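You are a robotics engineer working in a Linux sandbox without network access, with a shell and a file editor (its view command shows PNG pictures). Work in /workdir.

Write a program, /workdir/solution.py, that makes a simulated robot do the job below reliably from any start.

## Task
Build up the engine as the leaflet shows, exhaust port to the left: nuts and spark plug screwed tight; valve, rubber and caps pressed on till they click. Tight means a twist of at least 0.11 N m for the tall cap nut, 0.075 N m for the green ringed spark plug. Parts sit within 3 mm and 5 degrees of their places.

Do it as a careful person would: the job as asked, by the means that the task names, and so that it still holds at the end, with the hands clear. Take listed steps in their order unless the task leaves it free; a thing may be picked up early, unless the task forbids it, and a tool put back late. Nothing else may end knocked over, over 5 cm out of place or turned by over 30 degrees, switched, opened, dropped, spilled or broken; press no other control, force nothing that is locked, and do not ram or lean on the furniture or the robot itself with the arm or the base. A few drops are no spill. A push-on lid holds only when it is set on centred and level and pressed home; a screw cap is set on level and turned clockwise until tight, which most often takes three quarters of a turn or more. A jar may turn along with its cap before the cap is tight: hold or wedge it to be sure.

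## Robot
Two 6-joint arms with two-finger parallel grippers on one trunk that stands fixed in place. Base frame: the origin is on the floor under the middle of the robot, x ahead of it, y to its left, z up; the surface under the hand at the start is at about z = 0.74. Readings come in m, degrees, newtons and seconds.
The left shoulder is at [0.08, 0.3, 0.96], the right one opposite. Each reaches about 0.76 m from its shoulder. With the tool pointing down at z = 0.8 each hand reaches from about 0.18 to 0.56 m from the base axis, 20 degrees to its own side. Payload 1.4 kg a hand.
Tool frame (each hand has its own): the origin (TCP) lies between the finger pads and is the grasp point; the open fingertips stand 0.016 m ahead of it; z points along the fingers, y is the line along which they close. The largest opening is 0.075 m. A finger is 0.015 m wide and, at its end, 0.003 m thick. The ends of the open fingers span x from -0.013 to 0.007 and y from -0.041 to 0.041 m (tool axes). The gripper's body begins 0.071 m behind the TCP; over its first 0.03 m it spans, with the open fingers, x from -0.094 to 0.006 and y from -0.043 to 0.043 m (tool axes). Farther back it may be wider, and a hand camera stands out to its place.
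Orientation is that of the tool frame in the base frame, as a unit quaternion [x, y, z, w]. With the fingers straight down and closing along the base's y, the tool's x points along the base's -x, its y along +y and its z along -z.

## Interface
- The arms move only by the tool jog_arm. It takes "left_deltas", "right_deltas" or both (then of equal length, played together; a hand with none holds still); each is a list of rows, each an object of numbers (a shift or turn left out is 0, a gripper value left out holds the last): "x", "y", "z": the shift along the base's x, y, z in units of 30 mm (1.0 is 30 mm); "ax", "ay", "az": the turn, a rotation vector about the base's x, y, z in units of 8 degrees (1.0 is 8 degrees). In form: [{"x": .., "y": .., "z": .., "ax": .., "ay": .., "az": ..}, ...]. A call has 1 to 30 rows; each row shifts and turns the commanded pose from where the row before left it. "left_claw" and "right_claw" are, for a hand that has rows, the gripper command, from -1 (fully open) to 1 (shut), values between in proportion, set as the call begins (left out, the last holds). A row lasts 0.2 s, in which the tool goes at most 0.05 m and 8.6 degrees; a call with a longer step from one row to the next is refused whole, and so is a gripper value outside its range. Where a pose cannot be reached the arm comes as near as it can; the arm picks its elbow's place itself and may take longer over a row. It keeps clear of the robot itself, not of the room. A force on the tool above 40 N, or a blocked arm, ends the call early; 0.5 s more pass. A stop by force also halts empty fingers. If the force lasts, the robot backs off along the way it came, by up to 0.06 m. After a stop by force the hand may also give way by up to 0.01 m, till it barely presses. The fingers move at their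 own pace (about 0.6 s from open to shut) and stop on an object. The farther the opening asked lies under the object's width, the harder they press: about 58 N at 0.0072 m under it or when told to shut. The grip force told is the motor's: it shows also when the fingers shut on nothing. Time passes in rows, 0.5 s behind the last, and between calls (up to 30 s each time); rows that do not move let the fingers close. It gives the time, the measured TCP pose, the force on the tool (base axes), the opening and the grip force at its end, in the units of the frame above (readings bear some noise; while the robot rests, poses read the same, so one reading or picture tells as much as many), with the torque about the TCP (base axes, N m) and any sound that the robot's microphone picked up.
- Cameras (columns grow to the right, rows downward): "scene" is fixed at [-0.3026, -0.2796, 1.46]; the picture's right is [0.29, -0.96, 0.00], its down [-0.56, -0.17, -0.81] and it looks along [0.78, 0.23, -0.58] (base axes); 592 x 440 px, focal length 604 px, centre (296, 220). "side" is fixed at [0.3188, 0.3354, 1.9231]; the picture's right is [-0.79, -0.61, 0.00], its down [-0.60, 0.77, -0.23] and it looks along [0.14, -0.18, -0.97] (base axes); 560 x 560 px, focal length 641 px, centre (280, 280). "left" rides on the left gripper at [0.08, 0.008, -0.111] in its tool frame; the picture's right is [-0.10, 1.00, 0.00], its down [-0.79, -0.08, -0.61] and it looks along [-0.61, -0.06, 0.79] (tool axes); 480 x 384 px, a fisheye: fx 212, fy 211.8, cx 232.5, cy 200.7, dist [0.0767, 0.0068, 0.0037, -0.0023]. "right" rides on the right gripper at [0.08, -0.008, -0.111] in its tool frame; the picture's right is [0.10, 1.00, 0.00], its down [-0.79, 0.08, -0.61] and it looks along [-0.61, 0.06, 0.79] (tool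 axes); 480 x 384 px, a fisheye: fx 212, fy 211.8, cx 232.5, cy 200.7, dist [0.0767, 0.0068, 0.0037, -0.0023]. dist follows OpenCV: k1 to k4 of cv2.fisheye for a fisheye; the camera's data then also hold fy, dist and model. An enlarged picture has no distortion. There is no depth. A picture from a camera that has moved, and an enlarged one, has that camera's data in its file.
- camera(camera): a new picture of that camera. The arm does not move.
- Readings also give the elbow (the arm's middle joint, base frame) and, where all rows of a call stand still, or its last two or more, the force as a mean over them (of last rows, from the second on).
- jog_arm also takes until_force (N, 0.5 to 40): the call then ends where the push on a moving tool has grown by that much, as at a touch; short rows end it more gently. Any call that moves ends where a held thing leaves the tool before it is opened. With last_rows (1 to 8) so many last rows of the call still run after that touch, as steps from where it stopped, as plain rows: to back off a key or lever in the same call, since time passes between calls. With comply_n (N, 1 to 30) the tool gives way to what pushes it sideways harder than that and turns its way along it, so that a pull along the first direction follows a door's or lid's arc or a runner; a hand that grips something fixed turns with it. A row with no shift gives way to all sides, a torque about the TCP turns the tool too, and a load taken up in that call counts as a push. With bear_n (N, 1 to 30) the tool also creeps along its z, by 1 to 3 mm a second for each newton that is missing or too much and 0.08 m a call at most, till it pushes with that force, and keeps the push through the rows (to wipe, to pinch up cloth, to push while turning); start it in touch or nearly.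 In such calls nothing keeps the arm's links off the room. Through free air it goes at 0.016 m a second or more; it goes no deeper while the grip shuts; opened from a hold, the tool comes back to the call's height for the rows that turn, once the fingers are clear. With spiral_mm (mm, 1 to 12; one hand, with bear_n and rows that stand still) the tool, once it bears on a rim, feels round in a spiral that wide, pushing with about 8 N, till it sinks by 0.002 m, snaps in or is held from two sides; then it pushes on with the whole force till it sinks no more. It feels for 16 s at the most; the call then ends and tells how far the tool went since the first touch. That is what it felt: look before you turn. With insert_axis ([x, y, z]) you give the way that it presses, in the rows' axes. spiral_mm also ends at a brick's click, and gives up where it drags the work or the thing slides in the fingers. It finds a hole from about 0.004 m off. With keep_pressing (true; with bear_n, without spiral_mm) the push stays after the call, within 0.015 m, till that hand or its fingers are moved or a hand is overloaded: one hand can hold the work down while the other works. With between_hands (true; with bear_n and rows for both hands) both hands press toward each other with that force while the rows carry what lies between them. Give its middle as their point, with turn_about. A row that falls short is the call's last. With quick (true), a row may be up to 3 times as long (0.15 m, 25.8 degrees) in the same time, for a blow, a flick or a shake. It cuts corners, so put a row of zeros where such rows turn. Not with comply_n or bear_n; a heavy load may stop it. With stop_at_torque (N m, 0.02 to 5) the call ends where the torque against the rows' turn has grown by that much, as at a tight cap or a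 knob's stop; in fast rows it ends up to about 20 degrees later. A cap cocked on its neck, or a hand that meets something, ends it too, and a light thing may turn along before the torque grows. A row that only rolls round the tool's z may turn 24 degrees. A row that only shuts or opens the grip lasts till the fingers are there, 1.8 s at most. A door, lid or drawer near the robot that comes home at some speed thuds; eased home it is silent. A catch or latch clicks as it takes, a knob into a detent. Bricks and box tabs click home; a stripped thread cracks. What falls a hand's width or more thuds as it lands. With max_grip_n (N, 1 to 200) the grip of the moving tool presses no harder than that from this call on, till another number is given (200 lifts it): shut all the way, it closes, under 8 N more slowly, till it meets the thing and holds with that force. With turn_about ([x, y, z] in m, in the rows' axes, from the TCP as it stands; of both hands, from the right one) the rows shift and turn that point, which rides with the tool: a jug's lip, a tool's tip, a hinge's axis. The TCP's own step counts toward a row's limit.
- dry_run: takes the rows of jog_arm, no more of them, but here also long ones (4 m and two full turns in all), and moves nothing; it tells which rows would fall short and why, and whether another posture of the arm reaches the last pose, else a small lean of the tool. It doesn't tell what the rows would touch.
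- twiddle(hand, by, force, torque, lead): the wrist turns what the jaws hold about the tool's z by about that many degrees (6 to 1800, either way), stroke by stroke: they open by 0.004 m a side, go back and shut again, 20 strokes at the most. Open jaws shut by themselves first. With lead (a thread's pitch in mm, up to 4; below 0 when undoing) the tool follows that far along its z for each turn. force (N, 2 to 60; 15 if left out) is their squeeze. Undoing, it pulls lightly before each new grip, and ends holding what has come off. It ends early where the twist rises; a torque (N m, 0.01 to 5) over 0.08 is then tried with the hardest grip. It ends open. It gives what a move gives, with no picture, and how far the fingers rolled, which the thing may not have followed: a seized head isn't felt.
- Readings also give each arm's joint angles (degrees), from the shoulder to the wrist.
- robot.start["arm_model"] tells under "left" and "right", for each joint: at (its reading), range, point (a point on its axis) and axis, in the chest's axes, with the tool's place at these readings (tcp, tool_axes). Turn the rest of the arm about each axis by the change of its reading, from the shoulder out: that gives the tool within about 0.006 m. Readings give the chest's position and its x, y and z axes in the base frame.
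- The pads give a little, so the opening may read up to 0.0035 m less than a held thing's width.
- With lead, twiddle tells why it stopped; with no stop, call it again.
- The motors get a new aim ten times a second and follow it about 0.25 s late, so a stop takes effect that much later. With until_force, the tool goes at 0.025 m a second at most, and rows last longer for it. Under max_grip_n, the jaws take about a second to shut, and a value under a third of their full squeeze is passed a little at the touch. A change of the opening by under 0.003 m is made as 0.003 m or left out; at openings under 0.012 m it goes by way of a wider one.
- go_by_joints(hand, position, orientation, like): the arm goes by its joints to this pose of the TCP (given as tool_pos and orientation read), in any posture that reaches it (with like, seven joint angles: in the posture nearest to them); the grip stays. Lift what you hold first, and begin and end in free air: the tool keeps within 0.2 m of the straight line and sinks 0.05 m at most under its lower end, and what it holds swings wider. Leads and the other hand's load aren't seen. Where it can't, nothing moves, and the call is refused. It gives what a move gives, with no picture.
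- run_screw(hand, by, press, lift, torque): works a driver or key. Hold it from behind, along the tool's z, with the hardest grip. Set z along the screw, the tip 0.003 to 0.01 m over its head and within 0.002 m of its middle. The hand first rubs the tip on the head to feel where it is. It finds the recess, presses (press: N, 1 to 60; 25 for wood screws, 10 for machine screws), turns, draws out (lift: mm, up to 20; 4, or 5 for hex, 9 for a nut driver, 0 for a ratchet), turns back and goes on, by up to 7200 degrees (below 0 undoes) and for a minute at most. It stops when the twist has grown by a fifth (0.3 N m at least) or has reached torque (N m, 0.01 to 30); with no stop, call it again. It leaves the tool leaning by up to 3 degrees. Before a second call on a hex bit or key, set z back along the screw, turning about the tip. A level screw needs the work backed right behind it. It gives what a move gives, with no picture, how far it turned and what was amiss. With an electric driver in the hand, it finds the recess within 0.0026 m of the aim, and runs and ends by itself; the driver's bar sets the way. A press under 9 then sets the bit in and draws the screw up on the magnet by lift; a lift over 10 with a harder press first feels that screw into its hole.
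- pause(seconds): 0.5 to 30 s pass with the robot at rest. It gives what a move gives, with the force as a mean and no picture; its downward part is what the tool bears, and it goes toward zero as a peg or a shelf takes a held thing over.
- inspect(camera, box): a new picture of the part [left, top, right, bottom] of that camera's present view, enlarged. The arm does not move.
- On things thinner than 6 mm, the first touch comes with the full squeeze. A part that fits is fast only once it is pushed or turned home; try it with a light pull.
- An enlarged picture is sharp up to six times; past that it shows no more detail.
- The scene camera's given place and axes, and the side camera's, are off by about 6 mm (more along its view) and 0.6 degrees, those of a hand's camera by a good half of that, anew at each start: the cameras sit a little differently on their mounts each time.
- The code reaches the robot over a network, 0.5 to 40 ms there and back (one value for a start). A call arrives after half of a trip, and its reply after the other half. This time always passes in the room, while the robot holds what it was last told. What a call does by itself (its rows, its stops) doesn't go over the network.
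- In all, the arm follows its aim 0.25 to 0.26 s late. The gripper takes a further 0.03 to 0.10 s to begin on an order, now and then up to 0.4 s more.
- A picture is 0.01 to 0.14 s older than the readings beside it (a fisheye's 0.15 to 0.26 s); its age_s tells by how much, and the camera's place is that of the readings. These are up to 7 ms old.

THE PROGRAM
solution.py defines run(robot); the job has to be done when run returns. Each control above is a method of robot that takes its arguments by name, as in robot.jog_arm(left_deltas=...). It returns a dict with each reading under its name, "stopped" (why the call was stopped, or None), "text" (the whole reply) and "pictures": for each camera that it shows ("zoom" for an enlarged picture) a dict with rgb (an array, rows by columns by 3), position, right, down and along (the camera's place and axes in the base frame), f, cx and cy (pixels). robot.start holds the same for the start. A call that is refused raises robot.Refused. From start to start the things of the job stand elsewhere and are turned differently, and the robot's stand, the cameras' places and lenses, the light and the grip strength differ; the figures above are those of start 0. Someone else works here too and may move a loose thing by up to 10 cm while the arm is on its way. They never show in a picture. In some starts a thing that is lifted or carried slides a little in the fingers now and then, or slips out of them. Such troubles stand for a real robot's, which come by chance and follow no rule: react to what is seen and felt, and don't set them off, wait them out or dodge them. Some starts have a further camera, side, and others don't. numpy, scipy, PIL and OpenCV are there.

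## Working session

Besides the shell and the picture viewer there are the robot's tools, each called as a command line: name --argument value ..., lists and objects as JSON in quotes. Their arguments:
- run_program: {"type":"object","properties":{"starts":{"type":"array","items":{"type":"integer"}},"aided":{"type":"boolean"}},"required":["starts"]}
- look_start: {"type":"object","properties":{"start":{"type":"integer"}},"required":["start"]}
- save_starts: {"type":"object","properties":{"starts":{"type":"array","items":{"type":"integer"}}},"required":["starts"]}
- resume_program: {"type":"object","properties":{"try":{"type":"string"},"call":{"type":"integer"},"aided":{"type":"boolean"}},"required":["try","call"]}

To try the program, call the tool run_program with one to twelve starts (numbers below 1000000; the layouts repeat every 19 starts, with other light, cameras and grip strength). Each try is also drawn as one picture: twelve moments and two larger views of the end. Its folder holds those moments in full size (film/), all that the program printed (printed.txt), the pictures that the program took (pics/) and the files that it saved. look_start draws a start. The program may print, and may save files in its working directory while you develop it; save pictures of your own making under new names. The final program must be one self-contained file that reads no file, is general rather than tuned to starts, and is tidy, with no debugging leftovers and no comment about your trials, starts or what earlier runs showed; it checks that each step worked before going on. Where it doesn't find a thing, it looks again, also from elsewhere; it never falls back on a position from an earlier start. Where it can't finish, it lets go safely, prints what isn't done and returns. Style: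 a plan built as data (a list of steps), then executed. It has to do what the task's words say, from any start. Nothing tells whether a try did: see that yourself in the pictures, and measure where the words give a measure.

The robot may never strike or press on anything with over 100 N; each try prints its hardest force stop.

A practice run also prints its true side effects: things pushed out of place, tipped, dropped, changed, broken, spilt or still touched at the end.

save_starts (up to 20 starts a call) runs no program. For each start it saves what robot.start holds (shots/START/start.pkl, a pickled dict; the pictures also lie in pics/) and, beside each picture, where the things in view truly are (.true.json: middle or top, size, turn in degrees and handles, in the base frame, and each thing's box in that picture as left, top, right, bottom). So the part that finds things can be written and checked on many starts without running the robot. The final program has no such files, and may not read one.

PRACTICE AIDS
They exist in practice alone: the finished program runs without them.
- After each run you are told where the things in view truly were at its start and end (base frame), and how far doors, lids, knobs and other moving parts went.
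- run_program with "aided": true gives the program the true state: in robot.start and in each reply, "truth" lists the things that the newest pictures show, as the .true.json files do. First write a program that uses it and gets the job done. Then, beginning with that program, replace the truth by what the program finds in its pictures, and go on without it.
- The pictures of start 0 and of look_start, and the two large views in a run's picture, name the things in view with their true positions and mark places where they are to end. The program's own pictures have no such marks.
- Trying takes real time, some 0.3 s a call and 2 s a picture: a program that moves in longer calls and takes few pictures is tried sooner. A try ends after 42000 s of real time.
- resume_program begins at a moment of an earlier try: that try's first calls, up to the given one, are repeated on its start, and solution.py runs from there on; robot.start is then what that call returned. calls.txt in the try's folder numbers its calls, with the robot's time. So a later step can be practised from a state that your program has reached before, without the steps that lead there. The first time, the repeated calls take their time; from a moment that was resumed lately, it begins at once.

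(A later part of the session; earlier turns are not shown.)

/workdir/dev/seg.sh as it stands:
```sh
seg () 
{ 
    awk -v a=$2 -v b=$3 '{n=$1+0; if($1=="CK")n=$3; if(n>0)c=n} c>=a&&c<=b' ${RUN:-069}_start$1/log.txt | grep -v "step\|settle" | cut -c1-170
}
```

View /tmp/a.png

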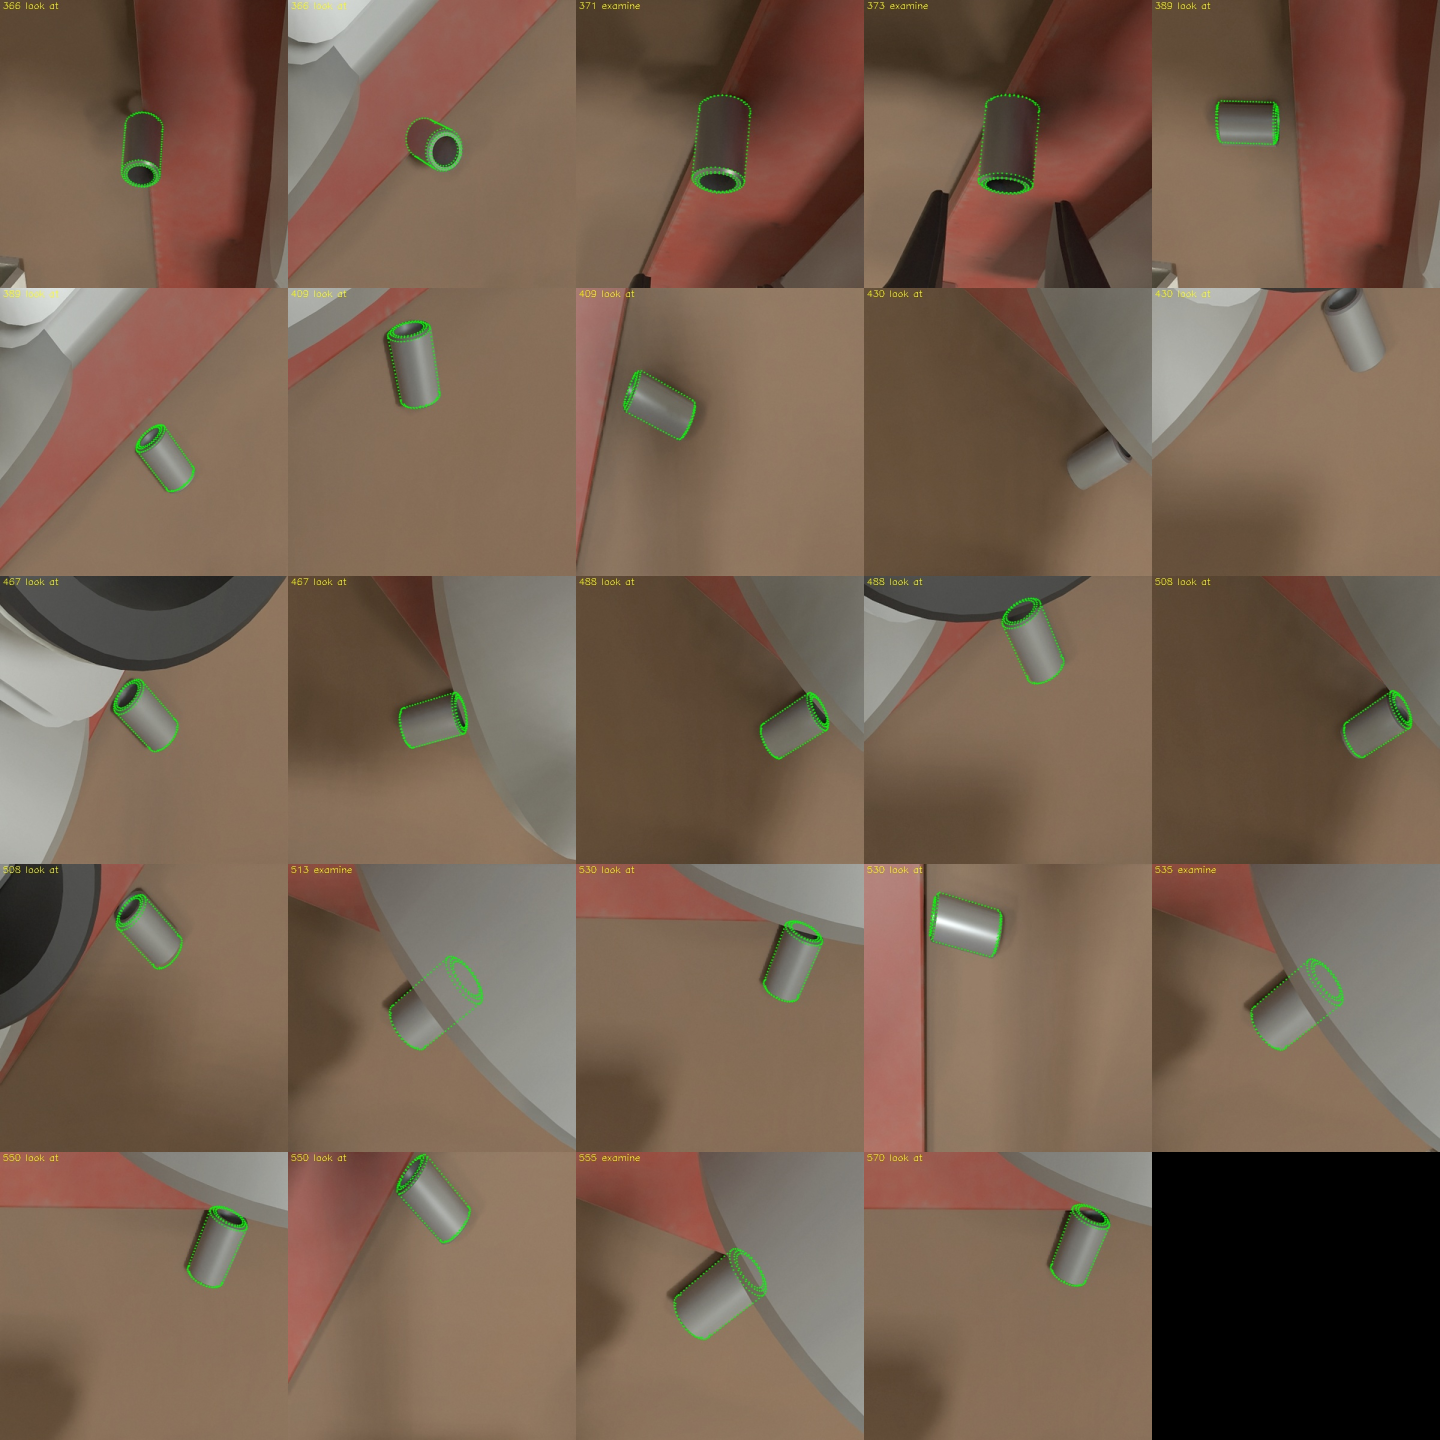

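```bash
cd /workdir; cat src/g_parts.py
```

```text
# ---------------------------------------------------------------- the parts, and how they may be held

ANY_LEAN, ALL_ROUND, STEEP = range(-96, 102, 6), range(-176, 181, 8), range(-24, 66, 6)


def pinch(centre, across, width, reach, leans, cost=0.0):
    """Holds that close along a line through a part (mm), with the fingertips reaching so far past it.

    A lean is the tool's angle from the part's axis; above zero the hand's camera is on the low side."""
    holds = []
    for lean in leans:
        R = stance(heading(across) - math.pi / 2, lean * DEG)
        position = np.array(centre) - R @ [min(2.4 - 0.8 * reach, 0), 0, 16 - reach]
        holds.append((pose(position * MM, R), width * MM, cost))
    return holds


def round_pinch(height, width, reach, cost=0.0, leans=ANY_LEAN):
    return pinch((0, 0, height), Y, width, reach, leans, cost)


def end_pinch(length, reach):
    """Holds on the two ends of a part that lies."""
    middle = Z * length / 2
    return [(about(middle * MM, rot(X * way * math.pi / 2)) @ T, width, cost)
            for T, width, cost in pinch(middle, Y, length, reach, [0], 0.3) for way in (1, -1)]


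def blade_span(R, line, height):
    """Where a finger's two edges are along a level line, so high over its lowest corner, and that corner's z (mm)."""
    blade = np.array([(FINGER_EDGE, 0, -59), (FINGER_EDGE, 0, 16)] + [(x, 0, z) for z, x in FINGER[:, :2]]) @ R.T
    along, z = blade @ line, blade[:, 2]
    low = z.argmin()
    return [np.interp(z[low] + height, z[edge], along[edge]) for edge in (slice(low, None, -1), slice(low, None))], z[low]


def disc_pinch(width, depth, leans, cost):
    """Holds on the rim of a disc, with the fingers' lowest corner so deep under its lower face (mm)."""
    holds = []
    for lean in leans:
        R = stance(0.0, lean * DEG)
        ends, lowest = blade_span(R, X, depth + 1.25)
        holds.append((pose(np.array([-np.mean(ends), 0, -depth - lowest]) * MM, R), width * MM, cost))
    return holds


def fin_pinch(x, end):
    """Holds on the end of one of the head's fins, which stands at this x and reaches to this y (mm)."""
    return [(shifted(turn(Z, math.pi / 2) @ T, np.array([x, overlap - end, 0]) * MM), width, cost)
            for overlap, height, cost in ((11, 13.5, 0), (7, 13.5, 0.8), (11, 17, 1))
            for T, width, _ in disc_pinch(3, -height, range(30, 66, 3), 0)]


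def wall_pinch(bore, outside, top, depth, sides, leans, wedging=0.0):
    """Holds with one finger in a bore and one outside, their lowest corner so deep under the top (mm).

    The finger is a blade whose middle slants by 21 degrees; the further that is from upright, the more the bore's
    rim wedges it out."""
    holds = []
    for side, way, lean in itertools.product(sides, (1, -1), leans):
        out = compass(side * DEG)
        R = stance(heading(way * out) - math.pi / 2, lean * DEG)
        ends, lowest = blade_span(R, np.cross(out, Z), depth)
        inner = math.sqrt(bore ** 2 - ((ends[0] - ends[1]) / 2) ** 2)
        position = out * (inner + outside) / 2 - np.cross(out, Z) * np.mean(ends) + Z * (top - depth - lowest)
        slant = abs(lean - 21)
        holds.append((pose(position * MM, R), (outside - inner) * MM, slant / 60 + wedging * max(slant - 12, 0) ** 2))
    return holds


def gasket_pinch(bore, outside):
    """Holds on the wall of a gasket: deep ones for the rack, and shallow ones in case it lies on the bare bench."""
    shallow = wall_pinch(bore, outside, 0.75, 0, [0], range(-12, 40, 6))
    return wall_pinch(bore, outside, 0.75, 5.5, [0], STEEP) + [(T, width, 12 + cost) for T, width, cost in shallow]


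def tipped(shape, tilt, spin=0.0):
    """The pose of a shape that is spun, then tipped over by so many degrees, and set down on the origin."""
    R = rot(Y * tilt * DEG) @ rot(Z * spin * DEG)
    return pose([*-(R @ shape.middle)[:2], -(shape.corners @ R[2]).min()], R)


MARGINS = (7 * MM, 4.5 * MM, 3 * MM)


class Sort:
    """A sort of thing: its shape, how many turns about z leave it the same (0 if round), and its colours.

    It may lie in each of its rests (tilt and spin), or lean on something at one of its slants. With a lift,
    it may lie that much higher, on something that it hides. After each of its twin turns it looks much the same.
    If it lies in none of these ways, it is looked for at each of its tilts."""

    def __init__(self, name, shape, order, hues, count=1, rests=((0, 0),), slants=(), lift=0.0, twins=(),
                 tilts=range(12, 181, 12)):
        self.name, self.shape, self.order, self.hues, self.count, self.lift = name, shape, order, hues, count, lift
        self.rests = [tipped(shape, *rest) for rest in rests]
        self.twins = [about(shape.middle * Z, rot(np.array(twin) * DEG)) for twin in twins]
        self.slants, self.tilts = [tipped(shape, tilt, 30) for tilt in slants], tilts

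    def turned(self, rest, step):
        order = self.order if abs(rest[2, 2]) > 0.99 else 1
        return [turn(Z, yaw) @ rest for yaw in (np.arange(0, 2 * math.pi / order - 0.01, step) if order else [0.0])]


class Kind(Sort):
    """A sort of part. Its frame has z up as it sits in the engine, and the origin at its lower end.

    Its drags are holds that serve only to slide it over the bench. From its plain match on, a fit is beyond doubt."""

    def __init__(self, name, shape, order, hues, holds, grip, weight=0.0, drags=(), plain=0.72, **more):
        super().__init__(name, shape, order, hues, **more)
        self.grip, self.weight, self.plain = grip, weight, plain
        self.spins = poses_of(np.zeros(3), turns(2, np.arange(order or 24) * 2 * math.pi / (order or 24)))
        self.ups = np.vstack([(rest @ self.spins)[:, 2, :3] for rest in self.rests])
        self.holds, self.widths, self.costs = (np.array(column) for column in zip(*holds, *drags))
        self.drags = np.arange(len(self.holds)) >= len(holds)
        balls = hand_balls(self.widths.min() + 2 * MARGINS[-1])
        ways = np.array([rot(X * a) @ (x, 0, z) for a in (-0.5, -0.1, 0.1, 0.5) for x, z in polygon(1.0, 72)])
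        self.extremes = balls[np.unique((ways @ balls[:, :3].T + balls[:, 3]).argmax(1))]


GREY, YELLOW, WOOD = ["grey"], ["yellow", "wood"], ["wood"]
SLANTS, SLIGHT, UP_TO_LEVEL = (66, 78, 102, 114, 126), range(6, 31, 6), range(10, 91, 10)
QUARTERS, FLIP = [90 * Z, 180 * Z, 270 * Z], [180 * X]

BLOCK = Sort("block", block_shape(), 1, WOOD, twins=QUARTERS)
BOARD = Sort("board", board_shape(), 1, WOOD, twins=[180 * Z])
RACK = Sort("rack", rack_shape(), 2, WOOD)
LEAFLET = Sort("leaflet", leaflet_shape(), 1, GREY)

OIL_CAP = Kind("oil cap", oil_cap_shape(), 0, YELLOW,
               round_pinch(17, 26, 5, 0, ALL_ROUND) + round_pinch(14.5, 26, 3, 0.8, ALL_ROUND) + end_pinch(24.2, 3), 40,
               rests=[(0, 0), (180, 0), (90, 0), (62, 0)], twins=FLIP)
VALVE = Kind("valve", valve_shape(), 2, GREY,
             pinch((0, 0, 30.5), Y, 48, 4, ANY_LEAN) + pinch((0, 0, 30.5), X, 44, 4, ANY_LEAN, 0.3)
             + [hold for a in range(0, 180, 15) for hold in pinch((0, 0, 41), compass(a * DEG), 26, 3, STEEP, 0.5)],
             40, rests=[(0, 0), (52.4, 0), (72.9, 90), (180, 0)], twins=[90 * Z])
RUBBER = Kind("rubber", rubber_shape(), 0, GREY, round_pinch(21, 36.7, 7) + round_pinch(15, 36.7, 3, 0.5, ALL_ROUND), 30,
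              rests=[(0, 0), (180, 0), (90, 0)], twins=FLIP)
DOWEL = Kind("dowel", dowel_shape(), 0, GREY, round_pinch(10.5, 10, 4.5) + round_pinch(10, 10, 2, 0.6, ALL_ROUND)
             + end_pinch(16, 2), 40,
             count=2, rests=[(0, 0), (90, 0)], tilts=UP_TO_LEVEL)
BASE_GASKET = Kind("base gasket", gasket_shape(86, 26.6, 5.4, "green"), 4, ["green"],
                   gasket_pinch(26.6, 43), 20, plain=0.82, lift=0.014, tilts=SLIGHT)
BARREL = Kind("barrel", barrel_shape(True), 1, GREY,
              wall_pinch(21.2, 47, 74, 13.5, range(0, 360, 90), range(0, 61, 3), 0.04)
              + wall_pinch(21.2, 61.5, 74, 13.5, range(45, 360, 90), range(0, 61, 3), 0.04), 200, 6.3,
              twins=QUARTERS, tilts=SLIGHT)
HEAD_GASKET = Kind("head gasket", gasket_shape(80, 22, 4, "copper"), 4, ["copper"],
                   gasket_pinch(22, 40), 20, plain=0.86, lift=0.014, tilts=SLIGHT)
HEAD = Kind("head", head_shape(), 2, GREY, pinch((0, 0, 27), X, 33.2, 9, STEEP), 200, 3.0, twins=[90 * Z], tilts=SLIGHT,
            drags=fin_pinch(0, 46) + fin_pinch(43, 40) + fin_pinch(-43, 40))
WASHER = Kind("washer", washer_shape(), 0, YELLOW, disc_pinch(16, 3.5, STEEP, 0) + disc_pinch(16, 1.5, STEEP, 0.4)
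              + disc_pinch(16, -0.4, STEEP, 1.2), 40, count=4, tilts=UP_TO_LEVEL[:5])
NUT = Kind("nut", nut_shape(), 0, GREY, round_pinch(19, 15, 3) + round_pinch(13, 15, 2.5, 0.5, ALL_ROUND)
           + round_pinch(6, 15, 2.5, 0.8, ALL_ROUND) + end_pinch(26, 2), 40,
           count=4, rests=[(0, 0), (90, 30)], slants=SLANTS, twins=FLIP)
PLUG = Kind("plug", plug_shape(), 0, GREY, round_pinch(46, 12, 4) + round_pinch(56, 12, 3, 0.6, ALL_ROUND)
            + round_pinch(24.5, 23, 3, 0.6, ALL_ROUND), 200,
            rests=[(90, 30), (98, 30)], slants=(0, 20, 40, *SLANTS))
PLUG_CAP = Kind("plug cap", plug_cap_shape(), 0, ["scarlet", "red"], round_pinch(27, 21, 5) + round_pinch(18, 21, 3, 0.5, ALL_ROUND)
                + end_pinch(46, 3), 40,
                rests=[(0, 0), (90, 0)], slants=SLANTS, twins=FLIP)

BARE_BARREL, PORT = barrel_shape(False), port_shape(Shape(1.5))
BARREL_FACE = level(polygon(29, 24), 74.5) * MM
PORT_BACK = np.array([(-x, y, 38 + z) for x in range(52, 65, 3) for z, y in polygon(15.5, 30) if z > 7]) * MM

# How a part is screwed: the fingers take it so high, reach so far past its axis and rise so far to clear it (mm),
# open so wide and grip so hard; it sinks by its pitch at each turn, and it is tight when they feel this much more
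# twist than before.
Thread = collections.namedtuple("Thread", "height reach rise opening grip pitch twist")
THREADS = {NUT: Thread(22, 3.5, 16, 0.026, 22, 1.05 * MM, 0.11), PLUG: Thread(48, 4, 28, 0.028, 30, 1.05 * MM, 0.09)}
STRIDE = 7.5 * DEG
PRESS_OPENINGS = {VALVE: 0.019, RUBBER: 0.028}
STRADDLE = 0.016
ATTEMPTS = 8


class Part(Body):
    fuzz = 0.8

    def __init__(self, kind, T):
        super().__init__(kind.name, kind.shape, T)
        self.kind, self.fitted, self.shunned = kind, False, 0.0

    def place(self, T):
        self.T = T.copy() if self.parent is None else inv(self.parent.world()) @ T

    def over(self, T):
        """A pose for it, but spun as it is now if it is round."""
        return T if self.kind.order else pose(T[:3, 3], swing(self.world()[:3, 2], T[:3, 2]) @ self.world()[:3, :3])

    def spun_to(self, T):
        """Its pose in its parent's frame, but spun like another such pose if it is round."""
        return self.T if self.kind.order else pose(self.T[:3, 3], swing(T[:3, 2], self.T[:3, 2]) @ T[:3, :3])

    def spun(self, motions):
        """These motions, and for a six-sided part also those that spin it."""
        T = self.world()
        spins = (0, 15, 30, 45) if self.kind in (NUT, PLUG) else (0,)
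        return [motion @ about(T[:3, 3], rot(T[:3, 2] * a * DEG)) for motion in motions for a in spins]

    def rested(self, room, within=14 * DEG):
        """Its pose, but set down flat on what is under it if it nearly is."""
        ups = self.kind.ups @ self.T[:3, :3].T
        up = ups[ups[:, 2].argmax()]
        T = room.dropped(self.shape, about(self.centre(), swing(up, Z)) @ self.T)
        return T if angle(up, Z) < within and abs(apply(T, self.shape.middle) - self.centre())[2] < 6 * MM else self.T

    def hand_over(self, parent):
        self.T = self.world() if parent is None else inv(parent.world()) @ self.world()
        self.parent = parent


# ---------------------------------------------------------------- planning a move

HOVER = 0.035
REGRASP_COST = 2.5
SPAN = np.repeat([1, 0.04], 3)  # weights that make one length of a shift and a turn


def exit_way(T):
    """The most upward way in the plane of the fingers."""
    return unit(Z - T[..., 2:3, 1] * T[..., :3, 1])


def strain(q, room):
    """How awkward these postures are."""
    cost = 2 * np.exp(-np.maximum(room, 0) / (8 * DEG)) + 0.1 * (q[:, 5] / 1.5) ** 2 + 0.15 * (q[:, 4] - math.pi / 2) ** 2
    return np.where(room > 2 * DEG, cost, np.inf)


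def skews_by(yaws, rolls):
    return np.array([about(0.012 * Z, rot(np.array([a, 0, b]) * DEG)) for a in yaws for b in rolls])


STRAIGHT, ASKEW = skews_by([0], [0]), skews_by(range(-45, 46, 15), range(-30, 31, 15))


class Station:
    """The ways in which one arm can hold a part at one pose, and what each costs.

    With skews, the fingers may close askew, so that the part has to turn to them. If the arm has the part
    already, that hold is the only one."""

    def __init__(self, arm, part, T, rise=HOVER, taking=True, extra=None, skews=STRAIGHT, dragging=False):
        self.arm, self.part, self.kind, self.T, self.rise, self.taking = arm, part, part.kind, T, rise, taking
        kind = part.kind
        self.holds, self.widths, self.leeway = kind.holds, kind.widths, 0.0
        costs = np.where(kind.drags == dragging, kind.costs + part.shunned, np.inf)
        if arm.load is part:
            self.holds, self.widths, costs, self.leeway = inv(part.T)[None], [arm.opening + MM], np.zeros(1), 1.0 * MM
        self.spins, self.skews = np.repeat(kind.spins, len(skews), 0), np.tile(skews, (len(kind.spins), 1, 1))
        self.askew = np.linalg.norm(rotvec(self.skews[:, :3, :3]), axis=1)
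        self.costs, self.openings = np.full((2, len(self.holds), len(self.spins)), [[[np.inf]], [[0.0]]])
        for chunk in np.array_split(np.arange(len(self.holds)), self.costs.size // 10000 + 1):
            poses = self.tool(chunk[:, None], np.arange(len(self.spins)))
            low = (poses[..., 2, :3] @ kind.extremes[:, :3].T - kind.extremes[:, 3]).min(-1)
            low += poses[..., 2, 3] - TABLE + self.leeway
            able = (low > 0) & (np.abs(poses[..., 2, 1]) < 0.66) & (costs[chunk, None] < np.inf)
            poses, (holds, spins) = poses[able], np.nonzero(able)
            q, room = arm.linkage.readings(poses)
            room = np.minimum(room, arm.linkage.readings(poses_of(poses[:, :3, 3] + rise * exit_way(poses), poses[:, :3, :3]))[1])
            self.costs[chunk[holds], spins] = (strain(q, room) + np.exp(-low[able] / (1.5 * MM)) + 6 * poses[:, 2, 1] ** 2
                                               + (0 if extra is None else extra(arm, poses)))
        self.costs += costs[:, None] / 2 + self.askew / (12 * DEG)

    def tool(self, hold, spin):
        """The hand's pose in a hold, with the part at one of its spins."""
        return self.T @ self.spins[spin] @ self.holds[hold] @ self.skews[spin]

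    def screen(self):
        """Rule out at once the holds in which the hand is plainly inside something."""
        for hold, width in enumerate(self.widths):
            able = np.flatnonzero(np.isfinite(self.costs[hold]))
            balls = hand_balls(width + 2 * MARGINS[-1])
< truncated lines 278-285 >
...ise * exit_way(T)
        path = self.arm.linkage.readings(np.array([shifted(T, k * rise) for k in (0, 0.3, 1)]))[0]
        shut = min(self.arm.room.clearance(carried(T, hand_balls(self.widths[hold])), [self.part], table=False),
                   self.arm.apart(path, self.arm.other.home) - 0.005)
        for margin in (11 * MM,) * int(askew) + MARGINS if self.taking else MARGINS[-1:]:
            opening = min(self.widths[hold] + 2 * margin, MOST_OPEN)
            balls = carried(T, hand_balls(opening))
            least = min(shut, self.arm.clearance(path, opening, [] if askew else [self.part], table=False)) + self.leeway
            if least > 0 and (balls[:, 2] - balls[:, 3]).min() + self.leeway > TABLE:
                cost = 2 * math.exp(-least / (2.5 * MM)) + self.taking * max(MARGINS[0] - margin, 0) * 120
                if cost < best:
                    best, self.openings[hold, spin] = cost, opening
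            if least > 6 * MM or least < -9 * MM:
                break
        if best < np.inf:
            arrival = self.arm.clearance(path[-1:], self.openings[hold, spin], [self.part], table=False)
            best += (1.5 if self.taking else 3) * self.hidden(T, rise) + 3 * math.exp(-arrival / (6 * MM))
        self.costs[hold, spin] += best
        self.openings[hold, spin] = max(self.openings[hold, spin], MM)

    def hidden(self, T, rise):
        """The share of the part that other things hide from the hand's camera, shortly before the hand is at a pose."""
        room, eye = self.arm.room, apply(T, self.arm.mount[:3, 3])
        ring = apply(self.T, self.kind.shape.middle) + level(polygon(0.5 * self.kind.shape.radius, 5), 0)
        covers = [body for body in room.bodies if body is not self.part] + [room.trunk]
        gate = max(norm(rise) - 0.022, 0) * unit(rise)
        sights = [(eye + rise, ring), (eye + 0.4 * rise, ring)] if self.taking else [(eye + gate, ring + gate)]
        return np.mean([~unhidden(*sight, covers) for sight in sights])

    def confirm(self, hold):
        """Check the best spin for a hold against the things round about. Tells whether it already was."""
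        spin = int(self.costs[hold].argmin())
        known = self.openings[hold, spin] > 0
        if not known:
            self.check(hold, spin)
        return known

    def cheapest(self):
        """The best of the holds; None if there is none."""
        while self.costs.min() < np.inf:
            hold = int(self.costs.min(1).argmin())
            if self.confirm(hold):
                return hold
        return None

    def best(self):
        """How the part that the arm has is best spun here; None if it cannot be brought here."""
        return None if self.cheapest() is None else self.kind.spins[self.costs.argmin()]


def awkwardness(arms, part, T):
    """What the best hold on a part would cost, if it lay at a pose."""
    stations = [Station(arm, part, T).screen() for arm in arms]
    return min([station.costs.min() for station in stations if station.cheapest() is not None], default=np.inf)


def fingertips(point, rolls=(0,)):
    """Poses of the hand in which the lowest edge of the fingertips is at a point."""
    R = stance(*(a.ravel() * DEG for a in np.meshgrid(range(0, 360, 15), range(0, 60, 6), rolls)))
    edge = (16 * Z - [FINGER_EDGE, 2.5, 0] * np.clip(4 * R[:, 2], -1, 1)) * MM
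    return poses_of(point - (R @ edge[..., None])[..., 0], R)


def steepness(poses):
    return 2 * (1 + poses[:, 2, 2])


def best_touch(arms, poses, costs, opening, skip, rise=HOVER, shift=np.zeros(3)):
    """The arm and the pose, out of these, that are the best for touching something and then going on by a shift."""
    options = []
    for arm in arms:
        ways = [rise * exit_way(poses), 0.5 * rise * exit_way(poses), 0, shift / 2, shift]
        q, room = arm.linkage.readings(np.array([poses_of(poses[:, :3, 3] + way, poses[:, :3, :3]) for way in ways]))
        cost = costs + strain(q[2], room.min(0))
        options += [(cost[k], arm, poses[k], q[:, k]) for k in np.flatnonzero(cost < np.inf)]
    best = np.inf, None, None
    for cost, arm, T, path in sorted(options, key=lambda option: option[0]):
        if cost > best[0]:
            break
        least = arm.clearance(path, opening, skip)
        if least > 0.3 * MM and cost + 2 * math.exp(-least / (2.5 * MM)) < best[0]:
            best = cost + 2 * math.exp(-least / (2.5 * MM)), arm, T
    return best[1:]


class Move:
    """One arm's way to take a part at one station and to put it down at another."""

    def __init__(self, source, target, hold):
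        self.arm, self.final, self.hold, self.width = source.arm, not target.taking, hold, source.widths[hold]
        first, second = (int(station.costs[hold].argmin()) for station in (source, target))
        self.grasp, self.skew = inv(source.T) @ source.tool(hold, first), source.skews[first]
        self.opening, self.drag = source.openings[hold, first], source.kind.drags[hold]
        self.goal = target.tool(hold, second) @ inv(self.grasp @ inv(self.skew))


def on_bench(room, point):
    local = apply(inv(room.engine.T), point)[:2]
    return point[0] > 0.21 and np.all((local > np.add(BENCH[0], 0.025)) & (local < np.subtract(BENCH[1], 0.025)))


def free_spots(room, arms, part):
    """Places where a part may be put down: some for each arm, and some for both. Gaskets go on their rack."""
    racks = [body for body in room.bodies if part.kind.lift and getattr(body, "kind", None) is RACK]
    others = [body for body in room.bodies if body is not part and body not in racks]
    spots = [apply(rack.T, (x, 0, part.kind.lift)) for rack in racks for x in np.linspace(-0.075, 0.075, 7)]
    spots = [(spot, min(body.shape.gap(apply(inv(body.world()), spot[None]), np.zeros(1)) for body in others) - 0.05) for spot in spots]
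    if any(free > 0 for _, free in spots):
        return [(spot, free) for spot, free in spots if free > 0]
    grid = np.array(list(itertools.product(*(np.arange(a + 0.04, b - 0.04, 0.012) for a, b in zip(*BENCH)))))
    points = apply(room.engine.T, level(grid, 0))
    free = np.min([points @ wall[:3] + wall[3] for wall in room.walls] + [grid[:, 1] - BENCH[0][1] - 0.01], axis=0)
    for body in room.bodies:
        if body is not part:
            hull = ConvexHull(apply(body.world(), body.shape.corners)[:, :2]).equations
            free = np.minimum(free, (points[:, :2] @ hull[:, :2].T + hull[:, 2]).max(1))
    free -= part.shape.radius * 0.8
    reaches = [np.linalg.norm((points - arm.linkage.foot)[:, :2], axis=1) for arm in arms]
    unfit, spots = (free < 0.006) | (points[:, 0] < 0.2 + part.shape.radius), []
    for reach in [np.max(reaches, 0), *reaches] * 5:
        worth = np.where(unfit | (reach > 0.66), -np.inf, np.minimum(free, 0.04) / 0.04 - ((reach - 0.42) / 0.17) ** 2)
        if worth.max() > -np.inf:
            spots.append((points[worth.argmax()], free[worth.argmax()]))
            unfit |= np.linalg.norm(points - spots[-1][0], axis=1) < 0.045
    return spots


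def stopovers(room, arms, part):
    """Poses in which a part may be left between two holds, each with its cost. One that stands on its head
    may be let go so far tipped over that it falls on its side."""
    rests = part.kind.rests + [tipped(part.shape, 108)] * int(part.T[2, 2] < -0.9)
    for spot, free in free_spots(room, arms, part):
        for rest in rests:
            for T in part.kind.turned(rest, 30 * DEG):
                yield shifted(T, spot), REGRASP_COST + 2 * math.exp(-free / 0.015)


def way_down(arm):
    """The pose in which an arm best sets its load on the bench, however it holds it."""
    part, balls, options = arm.load, hand_balls(arm.opening + 2 * MARGINS[-1]), []
    for spot, free in free_spots(arm.room, [arm], part)[:6]:
        yaw, pitch, roll = (a.ravel() * DEG for a in np.meshgrid(range(-90, 91, 30), range(-30, 91, 8), range(-180, 180, 15)))
        T = poses_of(np.zeros(3), stance(heading(spot - arm.linkage.foot) + yaw, pitch, roll))
        load = T @ part.T
        lowest = (load[:, 2, :3] @ part.shape.corners.T).min(1) + load[:, 2, 3]
        fall = np.maximum(lowest - (T[:, 2, :3] @ balls[:, :3].T - balls[:, 3]).min(1), 0)
        T[:, :3, 3] = spot - (load @ np.r_[part.shape.middle, 1])[:, :3] * [1, 1, 0] + np.outer(fall - lowest, Z)
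        tilt = np.arccos(np.minimum(load[:, 2, :3] @ part.kind.ups.T, 1).max(1))
        cost = strain(*arm.linkage.readings(T)) + tilt / (8 * DEG) + fall / (3 * MM) + 2 * math.exp(-free / 0.015)
        options += [(cost[k], T[k]) for k in np.argsort(cost)[:60] if cost[k] < np.inf]
    for _, T in sorted(options, key=lambda option: option[0]):
        path, room = arm.linkage.readings(np.array([T, shifted(T, HOVER * Z)]))
        if room.min() > 2 * DEG and arm.clearance(path, arm.opening + 0.012, [part], table=False) > 2 * MM:
            return T @ part.T
    raise Trouble(f"there is no room to put the {part.name} down")


def cheapest_way(stations, tolls, goals, most):
    """The cheapest chain of moves from the first station of an arm to its goal, and its cost."""
    costs = np.array([[station.costs.min(1) for station in row] for row in stations])
    while True:
        rested, layers, ends = np.r_[0, np.full(len(tolls) - 1, np.inf)], [], []
        for _ in range(most):
            taken = rested[:, None] + costs
            put = (taken.min(1)[:, None] + costs).transpose(1, 0, 2).reshape(len(tolls), -1)
            ends.append(taken.min(1) + [goal.costs.min(1) for goal in goals])
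            layers.append((taken.argmin(1), put.argmin(1)))
            rested = put.min(1) + tolls
        if np.min(ends) == np.inf:
            return [], np.inf
        last, side, hold = np.unravel_index(np.argmin(ends), np.shape(ends))
        target, chain, sure = goals[side], [], True
        for layer in range(last, -1, -1):
            node = layers[layer][0][side, hold]
            chain.insert(0, (stations[side][node], target, hold))
            sure &= stations[side][node].confirm(hold) & target.confirm(hold)
            costs[side, node, hold] = stations[side][node].costs[hold].min()
            if target in stations[side]:
                costs[side, stations[side].index(target), hold] = target.costs[hold].min()
            if layer:
                side, hold = divmod(layers[layer - 1][1][node], costs.shape[2])
                target = stations[side][node]
        if sure:
            return [Move(*link) for link in chain], float(np.min(ends))


def plan_moves(arms, part, goals):
    """The moves that bring a part to a goal: at once if that is easy, else by putting it down on the way."""
    stations = [[Station(arm, part, part.T).screen()] for arm in arms]
    moves, cost = cheapest_way(stations, [np.inf], goals, 1)
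    if cost > REGRASP_COST + 1.5:
        stops = [(T, toll) for T, toll in stopovers(arms[0].room, arms, part) if norm(gap(T, part.T) * SPAN) > 0.015]
        tolls = [np.inf] + [toll for _, toll in stops]
        for arm, row in zip(arms, stations):
            row += [Station(arm, part, T) for T, _ in stops]
        moves, cost = cheapest_way(stations, tolls, goals, 4)
        if cost > 2 * REGRASP_COST + 3 and not part.shape.bore:
            for arm, row in zip(arms, stations):
                row[0] = Station(arm, part, part.T, skews=ASKEW).screen()
            moves, cost = cheapest_way(stations, tolls, goals, 4)
    return moves, cost


def plan_drag(arm, part):
    """The move by which an arm takes hold of a part to slide it, or None."""
    station = Station(arm, part, part.T, skews=skews_by(range(-42, 43, 7), range(-49, 50, 7)), dragging=True).screen()
    hold = station.cheapest()
    return None if hold is None else Move(station, station, hold)


def plan_rake(arms, part):
    """The arm and the pose with which the fingertips rest on a part, and the shift that takes it into the open."""
    room, skin, options = arms[0].room, carried(part.T, part.shape.skin), []
    top = np.r_[part.centre()[:2], skin[:, 2].max()]
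    least = min(room.clearance(skin + [0, 0, MM, 0], [part], table=False), MM) - MM
    for length, way in itertools.product((0.015, 0.025, 0.035, 0.05), level(polygon(1.0, 24), 0)):
        passed = skin + np.outer(np.linspace(0.2, 1, 5), np.r_[length * way, 0])[:, None] + [0, 0, MM, 0]
        T = room.dropped(part.shape, shifted(part.T, length * way))
        if room.clearance(passed, [part], table=False) > least and on_bench(room, T[:3, 3]):
            free = room.clearance(passed[-1], [part], table=False)
            options.append((min(awkwardness(arms, part, T), 9) + 3 * math.exp(-free / 0.01) + 20 * length, length * way))
    poses = fingertips(top, range(-90, 91, 30))
    for _, shift in sorted(options, key=lambda option: option[0]):
        arm, T = best_touch(arms, poses, steepness(poses) + abs(poses[:, 2, 1]), 0.0, [part], shift=shift)
        if arm is not None:
            return arm, T, shift
    raise Trouble(f"no hand can get at the {part.name}")


def way_nearer(arm, part):
    """The motions that slide a part, which the hand has hold of, to an easy reach with its y towards the shoulder."""
    centre, shares, options = part.centre(), np.linspace(0, 1, 7)[1:], []
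    rim = np.c_[level(np.vstack([polygon(0.05, 12), [0, 0]]), -0.002), np.full(13, 0.013)]
    for length, way in itertools.product(np.arange(0.03, 0.26, 0.02), level(polygon(1.0, 36), 0)):
        out = centre + length * way - arm.linkage.foot
        balls = rim + np.c_[centre + length * np.outer(np.linspace(0.2, 1, 9), way), np.zeros(9)][:, None]
        free = arm.room.clearance(balls, [part], table=False) if norm(out[:2]) < 0.72 else -1
        for twist in np.arange(-90, 91, 10) * DEG if free > 0 else ():
            askew = wrap(heading(part.T[:3, 1]) + twist - heading(out), math.pi)
            cost = ((norm(out[:2]) - 0.52) / 0.07) ** 2 + (askew / 0.5) ** 2 + twist ** 2 + 4 * length
            options.append((cost + 3 * math.exp(-free / 0.012), length * way, twist))
    for _, shift, twist in sorted(options, key=lambda option: option[0]):
        motions = np.array([shifted(about(centre, rot(Z * twist * share)), shift * share) for share in shares])
        path, room = arm.postures(motions @ arm.hand.T)
        if room[0] > 0 and room[1:].min() > 4 * DEG and arm.clearance(path[1:], 0.02, [part], table=False) > 2 * MM:
            return motions
    raise Trouble(f"there is no room to slide the {part.name}")


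def plan_aside(arms, part):
    """The move that takes a part to a free spot, or None."""
    stations = [[Station(arm, part, part.T).screen()] for arm in arms]
    ways = [(toll, *cheapest_way(stations, [np.inf], [Station(arm, part, T) for arm in arms], 1))
            for T, toll in stopovers(arms[0].room, arms, part) if norm(T[:3, 3] - part.T[:3, 3]) > 0.06]
    moves = min(ways, key=lambda way: way[0] + way[2], default=(0, [], 0))[1]
    return moves[0] if moves else None
```

```bash
cd /workdir/runs; grep -H -E "twist (0\.[4-9]|[1-9]\.)" 075_start*/log.txt | cut -c1-140; grep -H "crack" 075_start*/replies.txt | head; grep -H -E "stopped=.*(force|blocked)" 075_start*/replies.txt | cut -c1-260; echo; for s in 79 83 84 85 86 87 88 89 90 93 94; do echo -n "$s: "; grep -E "heard" 075_start$s/replies.txt | sed -E 's/^([0-9]+).*heard:? ?([^\/]*).*/\1:\2/' | cut -c1-40 | tr '\n' '|'; echo; done
```

```text
075_start85/log.txt:2070   twist 1.75 11.30 [-7.9  -0.27 -4.48 -4.82  4.6   8.33]
075_start86/log.txt:1666   twist 0.40 12.90 [-0.55 -0.05 -3.87 -0.66  1.1   2.27]
075_start86/log.txt:1672   twist 0.44 12.20 [-2.11  2.56 -2.08  0.28  1.12  2.34]
075_start89/log.txt:1769   twist 0.40 12.80 [-1.21 -0.14 -0.15 -0.43  0.48  1.97]
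075_start83/replies.txt:2291 jog_arm {'right_deltas': 22} stopped=stopped in row 12 (right hand): the arm was blocked; the commanded pose is now the measured one | t: 3505.9 / right joints allow a turn about the tool's z of: [110.0, -120.0] / heard: snap / sto
075_start84/replies.txt:2403 jog_arm {'right_deltas': 24} stopped=stopped in row 12 (right hand): the arm was blocked; the commanded pose is now the measured one | t: 3832.2 / right joints allow a turn about the tool's z of: [120.0, -120.0] / heard: snap / sto
075_start85/replies.txt:246 jog_arm {'right_deltas': 12} stopped=stopped in row 7 (right hand): the arm was blocked (hand on something outside); the commanded pose is now the measured one | t: 308.1 / right joints allow a turn about the tool's z of: [130.0, -1
075_start85/replies.txt:262 jog_arm {'right_deltas': 14} stopped=stopped in row 7 (right hand): the force on the tool passed its limit at 44 N (the readings are from after the stop); the commanded pose is now the measured one | t: 325.4 / right joints allow a 
075_start86/replies.txt:238 jog_arm {'right_deltas': 18} stopped=stopped in row 11 (right hand): the arm was blocked; the commanded pose is now the measured one | t: 300.3 / right joints allow a turn about the tool's z of: [140.0, -100.0] / heard: snap / stops
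075_start88/replies.txt:378 jog_arm {'right_deltas': 20} stopped=stopped in row 10 (right hand): the arm was blocked; the commanded pose is now the measured one | t: 459.1 / right joints allow a turn about the tool's z of: [120.0, -110.0] / stops so far: 1 / s
075_start88/replies.txt:471 jog_arm {'left_deltas': 12} stopped=stopped in row 12 (left hand): the force on the tool passed its limit at 40 N (the readings are from after the stop); the commanded pose is now the measured one | t: 576.4 / left joints allow a tu
075_start88/replies.txt:2206 jog_arm {'left_deltas': 18} stopped=stopped in row 8 (left hand): the arm was blocked; the commanded pose is now the measured one | t: 3490.0 / left hand out of reach, approached as far as the arm can: row 7 (row 7: the arm would m
075_start88/replies.txt:2208 jog_arm {'left_deltas': 22} stopped=stopped in row 7 (left hand): the arm was blocked; the commanded pose is now the measured one | t: 3493.0 / left hand out of reach, approached as far as the arm can: row 6 (row 6: the arm would m
075_start89/replies.txt:250 jog_arm {'right_deltas': 12} stopped=stopped in row 8 (right hand): the arm was blocked (hand on something outside); the commanded pose is now the measured one | t: 281.5 / right joints allow a turn about the tool's z of: [120.0, -1
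075_start89/replies.txt:266 jog_arm {'right_deltas': 12} stopped=stopped in row 7 (right hand): the force on the tool passed its limit at 44 N (the readings are from after the stop); the commanded pose is now the measured one | t: 298.6 / right joints allow a 
075_start90/replies.txt:170 jog_arm {'right_deltas': 14} stopped=stopped in row 9 (right hand): the arm was blocked (hand on something outside); the commanded pose is now the measured one | t: 240.4 / right joints allow a turn about the tool's z of: [190.0, -5
075_start93/replies.txt:227 jog_arm {'left_deltas': 18} stopped=stopped in row 10 (left hand): the arm was blocked (hand on something outside); the commanded pose is now the measured one | t: 318.4 / left joints allow a turn about the tool's z of: [110.0, -120
075_start93/replies.txt:2260 jog_arm {'right_deltas': 20} stopped=stopped in row 12 (right hand): the arm was blocked; the commanded pose is now the measured one | t: 3467.7 / right joints allow a turn about the tool's z of: [120.0, -110.0] / heard: snap / sto
075_start94/replies.txt:2201 jog_arm {'right_deltas': 18} stopped=stopped in row 10 (right hand): the arm was blocked; the commanded pose is now the measured one | t: 3414.8 / right joints allow a turn about the tool's z of: [60.0, -20.0] / heard: snap / stops

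79: 191:snap|265:snap|331:snap|2522:snap|
83: 243:snap|303:snap|363:snap|2291:snap |
84: 269:snap|343:snap|408:snap|2403:snap |
85: 199:snap|372:snap |454:snap |2341:snap |
86: 179:snap|238:snap |299:snap |2358:snap |
87: 156:snap|157:pop|158:snap|232:snap|318:snap|2259:snap|
88: 190:snap|273:snap|415:snap |2242:snap |
89: 201:snap|339:snap |401:snap |2243:snap |
90: 188:snap |296:snap |403:snap |2250:snap |
93: 249:snap |332:snap |401:snap |2260:snap |
94: 180:snap|253:snap|314:snap|2201:snap |
```

```bash
cd /workdir/runs; . ../dev/seg.sh; RUN=075 seg 87 148 163 | grep -v "step \|settle" | cut -c1-200; sed -n '154,160p' 075_start87/replies.txt | cut -c1-200; RUN=075 seg 85 2060 2081 | grep -v "step \|settle" | cut -c1-160; RUN=075 seg 89 196 272 | grep -v "step \|settle\|lock" | cut -c1-200; RUN=075 seg 88 2195 2250 | grep -v "step \|settle\|lock" | cut -c1-200
```

```text
149 lock right [0.93] [ 0.03  0.84  0.61  0.12  0.15 -0.02]
149 line up [  0.9    0.98 161.    87.  ] marks [0.93 0.79 0.93] [ 0.15 -0.05 -0.2 ] [ 0.06 -0.05  0.21] part [-0.16  0.12  0.13 -0.13 -0.09 -0.05]
149 lowered [-0.51 -0.22 -8.72 -0.8   1.96 -0.  ]
152 press 12 0 [-0.14 -1.23  1.7  -0.82  2.06 -4.62] t: 192.2
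154 press 20 0 [ 0.26 -0.91  1.54 -0.77  1.99 -4.61] t: 194.7
156 press 28 1 [-0.1  -0.95  0.21 -0.74  1.98 -4.61] t: 197.5 / heard: snap
CK call 159 t 202 cpu 52 placed oil cap
160 lock right [0.93] [ 0.4   0.96 -0.16  0.18 -0.09  0.16]
161 locate oil cap [0.98 0.98 0.34 0.36] [ 0.06 -0.02 -0.19  0.02  0.18  0.  ]
161 standing -0.16 True
CK call 161 t 202 cpu 52 done 1 oil cap
154 jog_arm {'right_deltas': 6} stopped=None | t: 194.7 / right joints allow a turn about the tool's z of: [50.0, -180.0]
155 go_by_joints {'hand': 'right', 'position': [0.3887678800496863, -0.14106373724836918, 0.8502922597042055], 'orientation': [0.3397380234168503, 0.940325511819819, 0.01906258727682318, 0.00162019502
156 jog_arm {'right_deltas': 8} stopped=None | t: 197.5 / right joints allow a turn about the tool's z of: [50.0, -180.0] / heard: snap
157 jog_arm {'right_deltas': 2} stopped=None | t: 198.4 / right joints allow a turn about the tool's z of: [50.0, -180.0] / heard: pop
158 jog_arm {'right_deltas': 4, 'right_claw': 0.1333333333333333, 'max_grip_n': 200} stopped=None | t: 199.7 / right joints allow a turn about the tool's z of: [50.0, -180.0] / heard: snap
159 jog_arm {'right_deltas': 9} stopped=None | t: 202.0 / right joints allow a turn about the tool's z of: [50.0, -180.0]
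160 inspect {'camera': 'right', 'box': [177.3911531978133, 82.89451329281889, 378.40271478224366, 281.47328069942944]} stopped=None | 1.97 times; it has an f, cx and cy of its own
2060 lock right [0.89] [ 0.1  -0.64  1.27  0.13  0.    0.05]
2061 gauge 0.90 [-0.04 -0.07 -0.11] tilt 0.10 phase 11.06
2063   twist 0.09 26.10 [-0.56  1.2  -0.26 -0.13 -0.15  0.65]
2064   twist 0.07 26.10 [ 1.16  1.1  -0.51  0.06 -0.29  0.35]
2067   down [-1.23  0.88 -5.15  0.07  0.5   0.08]
2069   twist 0.29 12.90 [-5.1  -1.2  -4.88 -1.19  1.23  1.27]
2070   twist 1.75 11.30 [-7.9  -0.27 -4.48 -4.82  4.6   8.33]
2073   down [-0.08  0.11  2.68  0.13  0.2  -0.19]
2074   twist 0.31 12.90 [ 3.02 -0.2  -0.16 -0.47 -0.72  0.51]
2075   twist 0.10 13.70 [ 2.28 -2.46 -0.61 -0.65 -0.58  0.27]
2078   down [-1.04  0.53 -5.81  0.07  0.63 -0.04]
2080   twist 0.29 12.50 [-5.74 -0.97 -3.71 -1.78  1.19  1.18]
nut: the right arm was stopped: stopped in row 5 (right hand): the held thing left the tool; the commanded pose is now the measured one
CK call 2081 t 3180 cpu 265 trouble
196 press 36 0 [-0.33  0.13  0.4  -0.23  1.47  0.15] t: 218.5
199 line up [  0.94   0.98 157.    75.  ] marks [0.95 0.8  0.96] [0.   0.11 0.02] [-0.3   0.42  0.31] part [-0.03 -0.09  0.26  0.2  -0.1  -0.01]
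199 lowered [ -0.34  -0.1  -10.03  -0.47   1.3    0.  ]
CK call 202 t 224 cpu 65 placed oil cap
204 locate oil cap [0.99 0.99 0.35 0.33] [-0.51 -0.16  0.97 -0.1   0.08 -0.01]
204 standing 0.99 False
214   sink 7.00 short 1.74
216 thumb 25 t: 243.8
219 locate oil cap [0.89 0.88 0.31 0.31] [-0.16 -0.26 -0.64 -0.06  0.05  0.02]
219 standing -0.63 False
230   sink 7.00 short 3.49
231   sink 7.00 short 3.29
233 thumb 35 t: 262.9
236 locate oil cap [0.87 0.86 0.3  0.3 ] [ 0.09 -0.11 -0.08 -0.07 -0.04  0.01]
236 standing -0.06 False
247   sink 7.00 short 3.12
248   sink 7.00 short 2.82
253 locate oil cap [0.9  0.89 0.34 0.35] [ 0.   -0.08 -0.07 -0.06 -0.02 -0.  ]
253 standing -0.06 False
263   sink 7.00 short 2.85
264   sink 7.00 short 2.77
266 thumb 55 t: 298.6 / stops so far: 2, the hardest at 44 N / stopped in row 7 (right hand): the force on the tool passed its limit at 44 N (the reading
269 locate oil cap [0.92 0.91 0.33 0.33] [ 0.04 -0.1  -0.17 -0.07 -0.01 -0.  ]
269 standing -0.15 False
CK call 269 t 301 cpu 67 done 1 oil cap
2195   sink 15.07 short 1.43
2198 line up [  1.     0.99  98.   113.  ] marks [0.92 0.83 0.88] [-0.15  0.07  0.02] [ 0.08 -0.32  0.03] part [ 0.02 -0.07  0.11  0.01 -0.02 -0.03]
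2198 lowered [-0.11  0.24 -6.18  0.27  2.51  0.  ]
2202 press 12 2 [-0.31  0.06  0.85 -0.13  0.35  2.13] t: 3482.7 / stops so far: 2, the hardest at 40 N
2204 press 20 2 [-0.24  0.02  0.82 -0.13  0.36  2.13] t: 3486.8 / stops so far: 2, the hardest at 40 N
2211 line up [  1.     0.99  95.   116.  ] marks [0.9  0.86 0.86] [-0.15  0.06  0.09] [ 0.6  -0.62  0.18] part [-0.15  0.06  0.15 -0.01 -0.2   0.07]
2211 lowered [ -0.56  -0.04 -27.61  -0.1    0.12   0.  ]
CK call 2214 t 3499 cpu 337 placed plug cap
2216 locate plug cap [0.99 0.93 0.63 0.58] [-0.27 -0.04  1.27 -0.01  0.07  1.26]
2216 standing 1.28 False
2227   sink 7.00 short 3.84
2228   sink 7.00 short 3.20
2230 thumb 25 t: 3523.0 / stops so far: 4, the hardest at 40 N
2233 locate plug cap [0.94 0.95 0.61 0.5 ] [-0.27 -0.2   1.76  0.02  0.18 -0.01]
2233 standing 1.78 False
2240   sink 7.00 short 2.20
2242 thumb 35 t: 3536.5 / heard: snap / stops so far: 4, the hardest at 40 N
2245 locate plug cap [0.95 0.96 0.57 0.49] [-0.62 -0.04  1.24 -0.03  0.03  0.01]
2245 standing 1.24 True
CK call 2245 t 3539 cpu 339 done 19 plug cap
END 19 []
```

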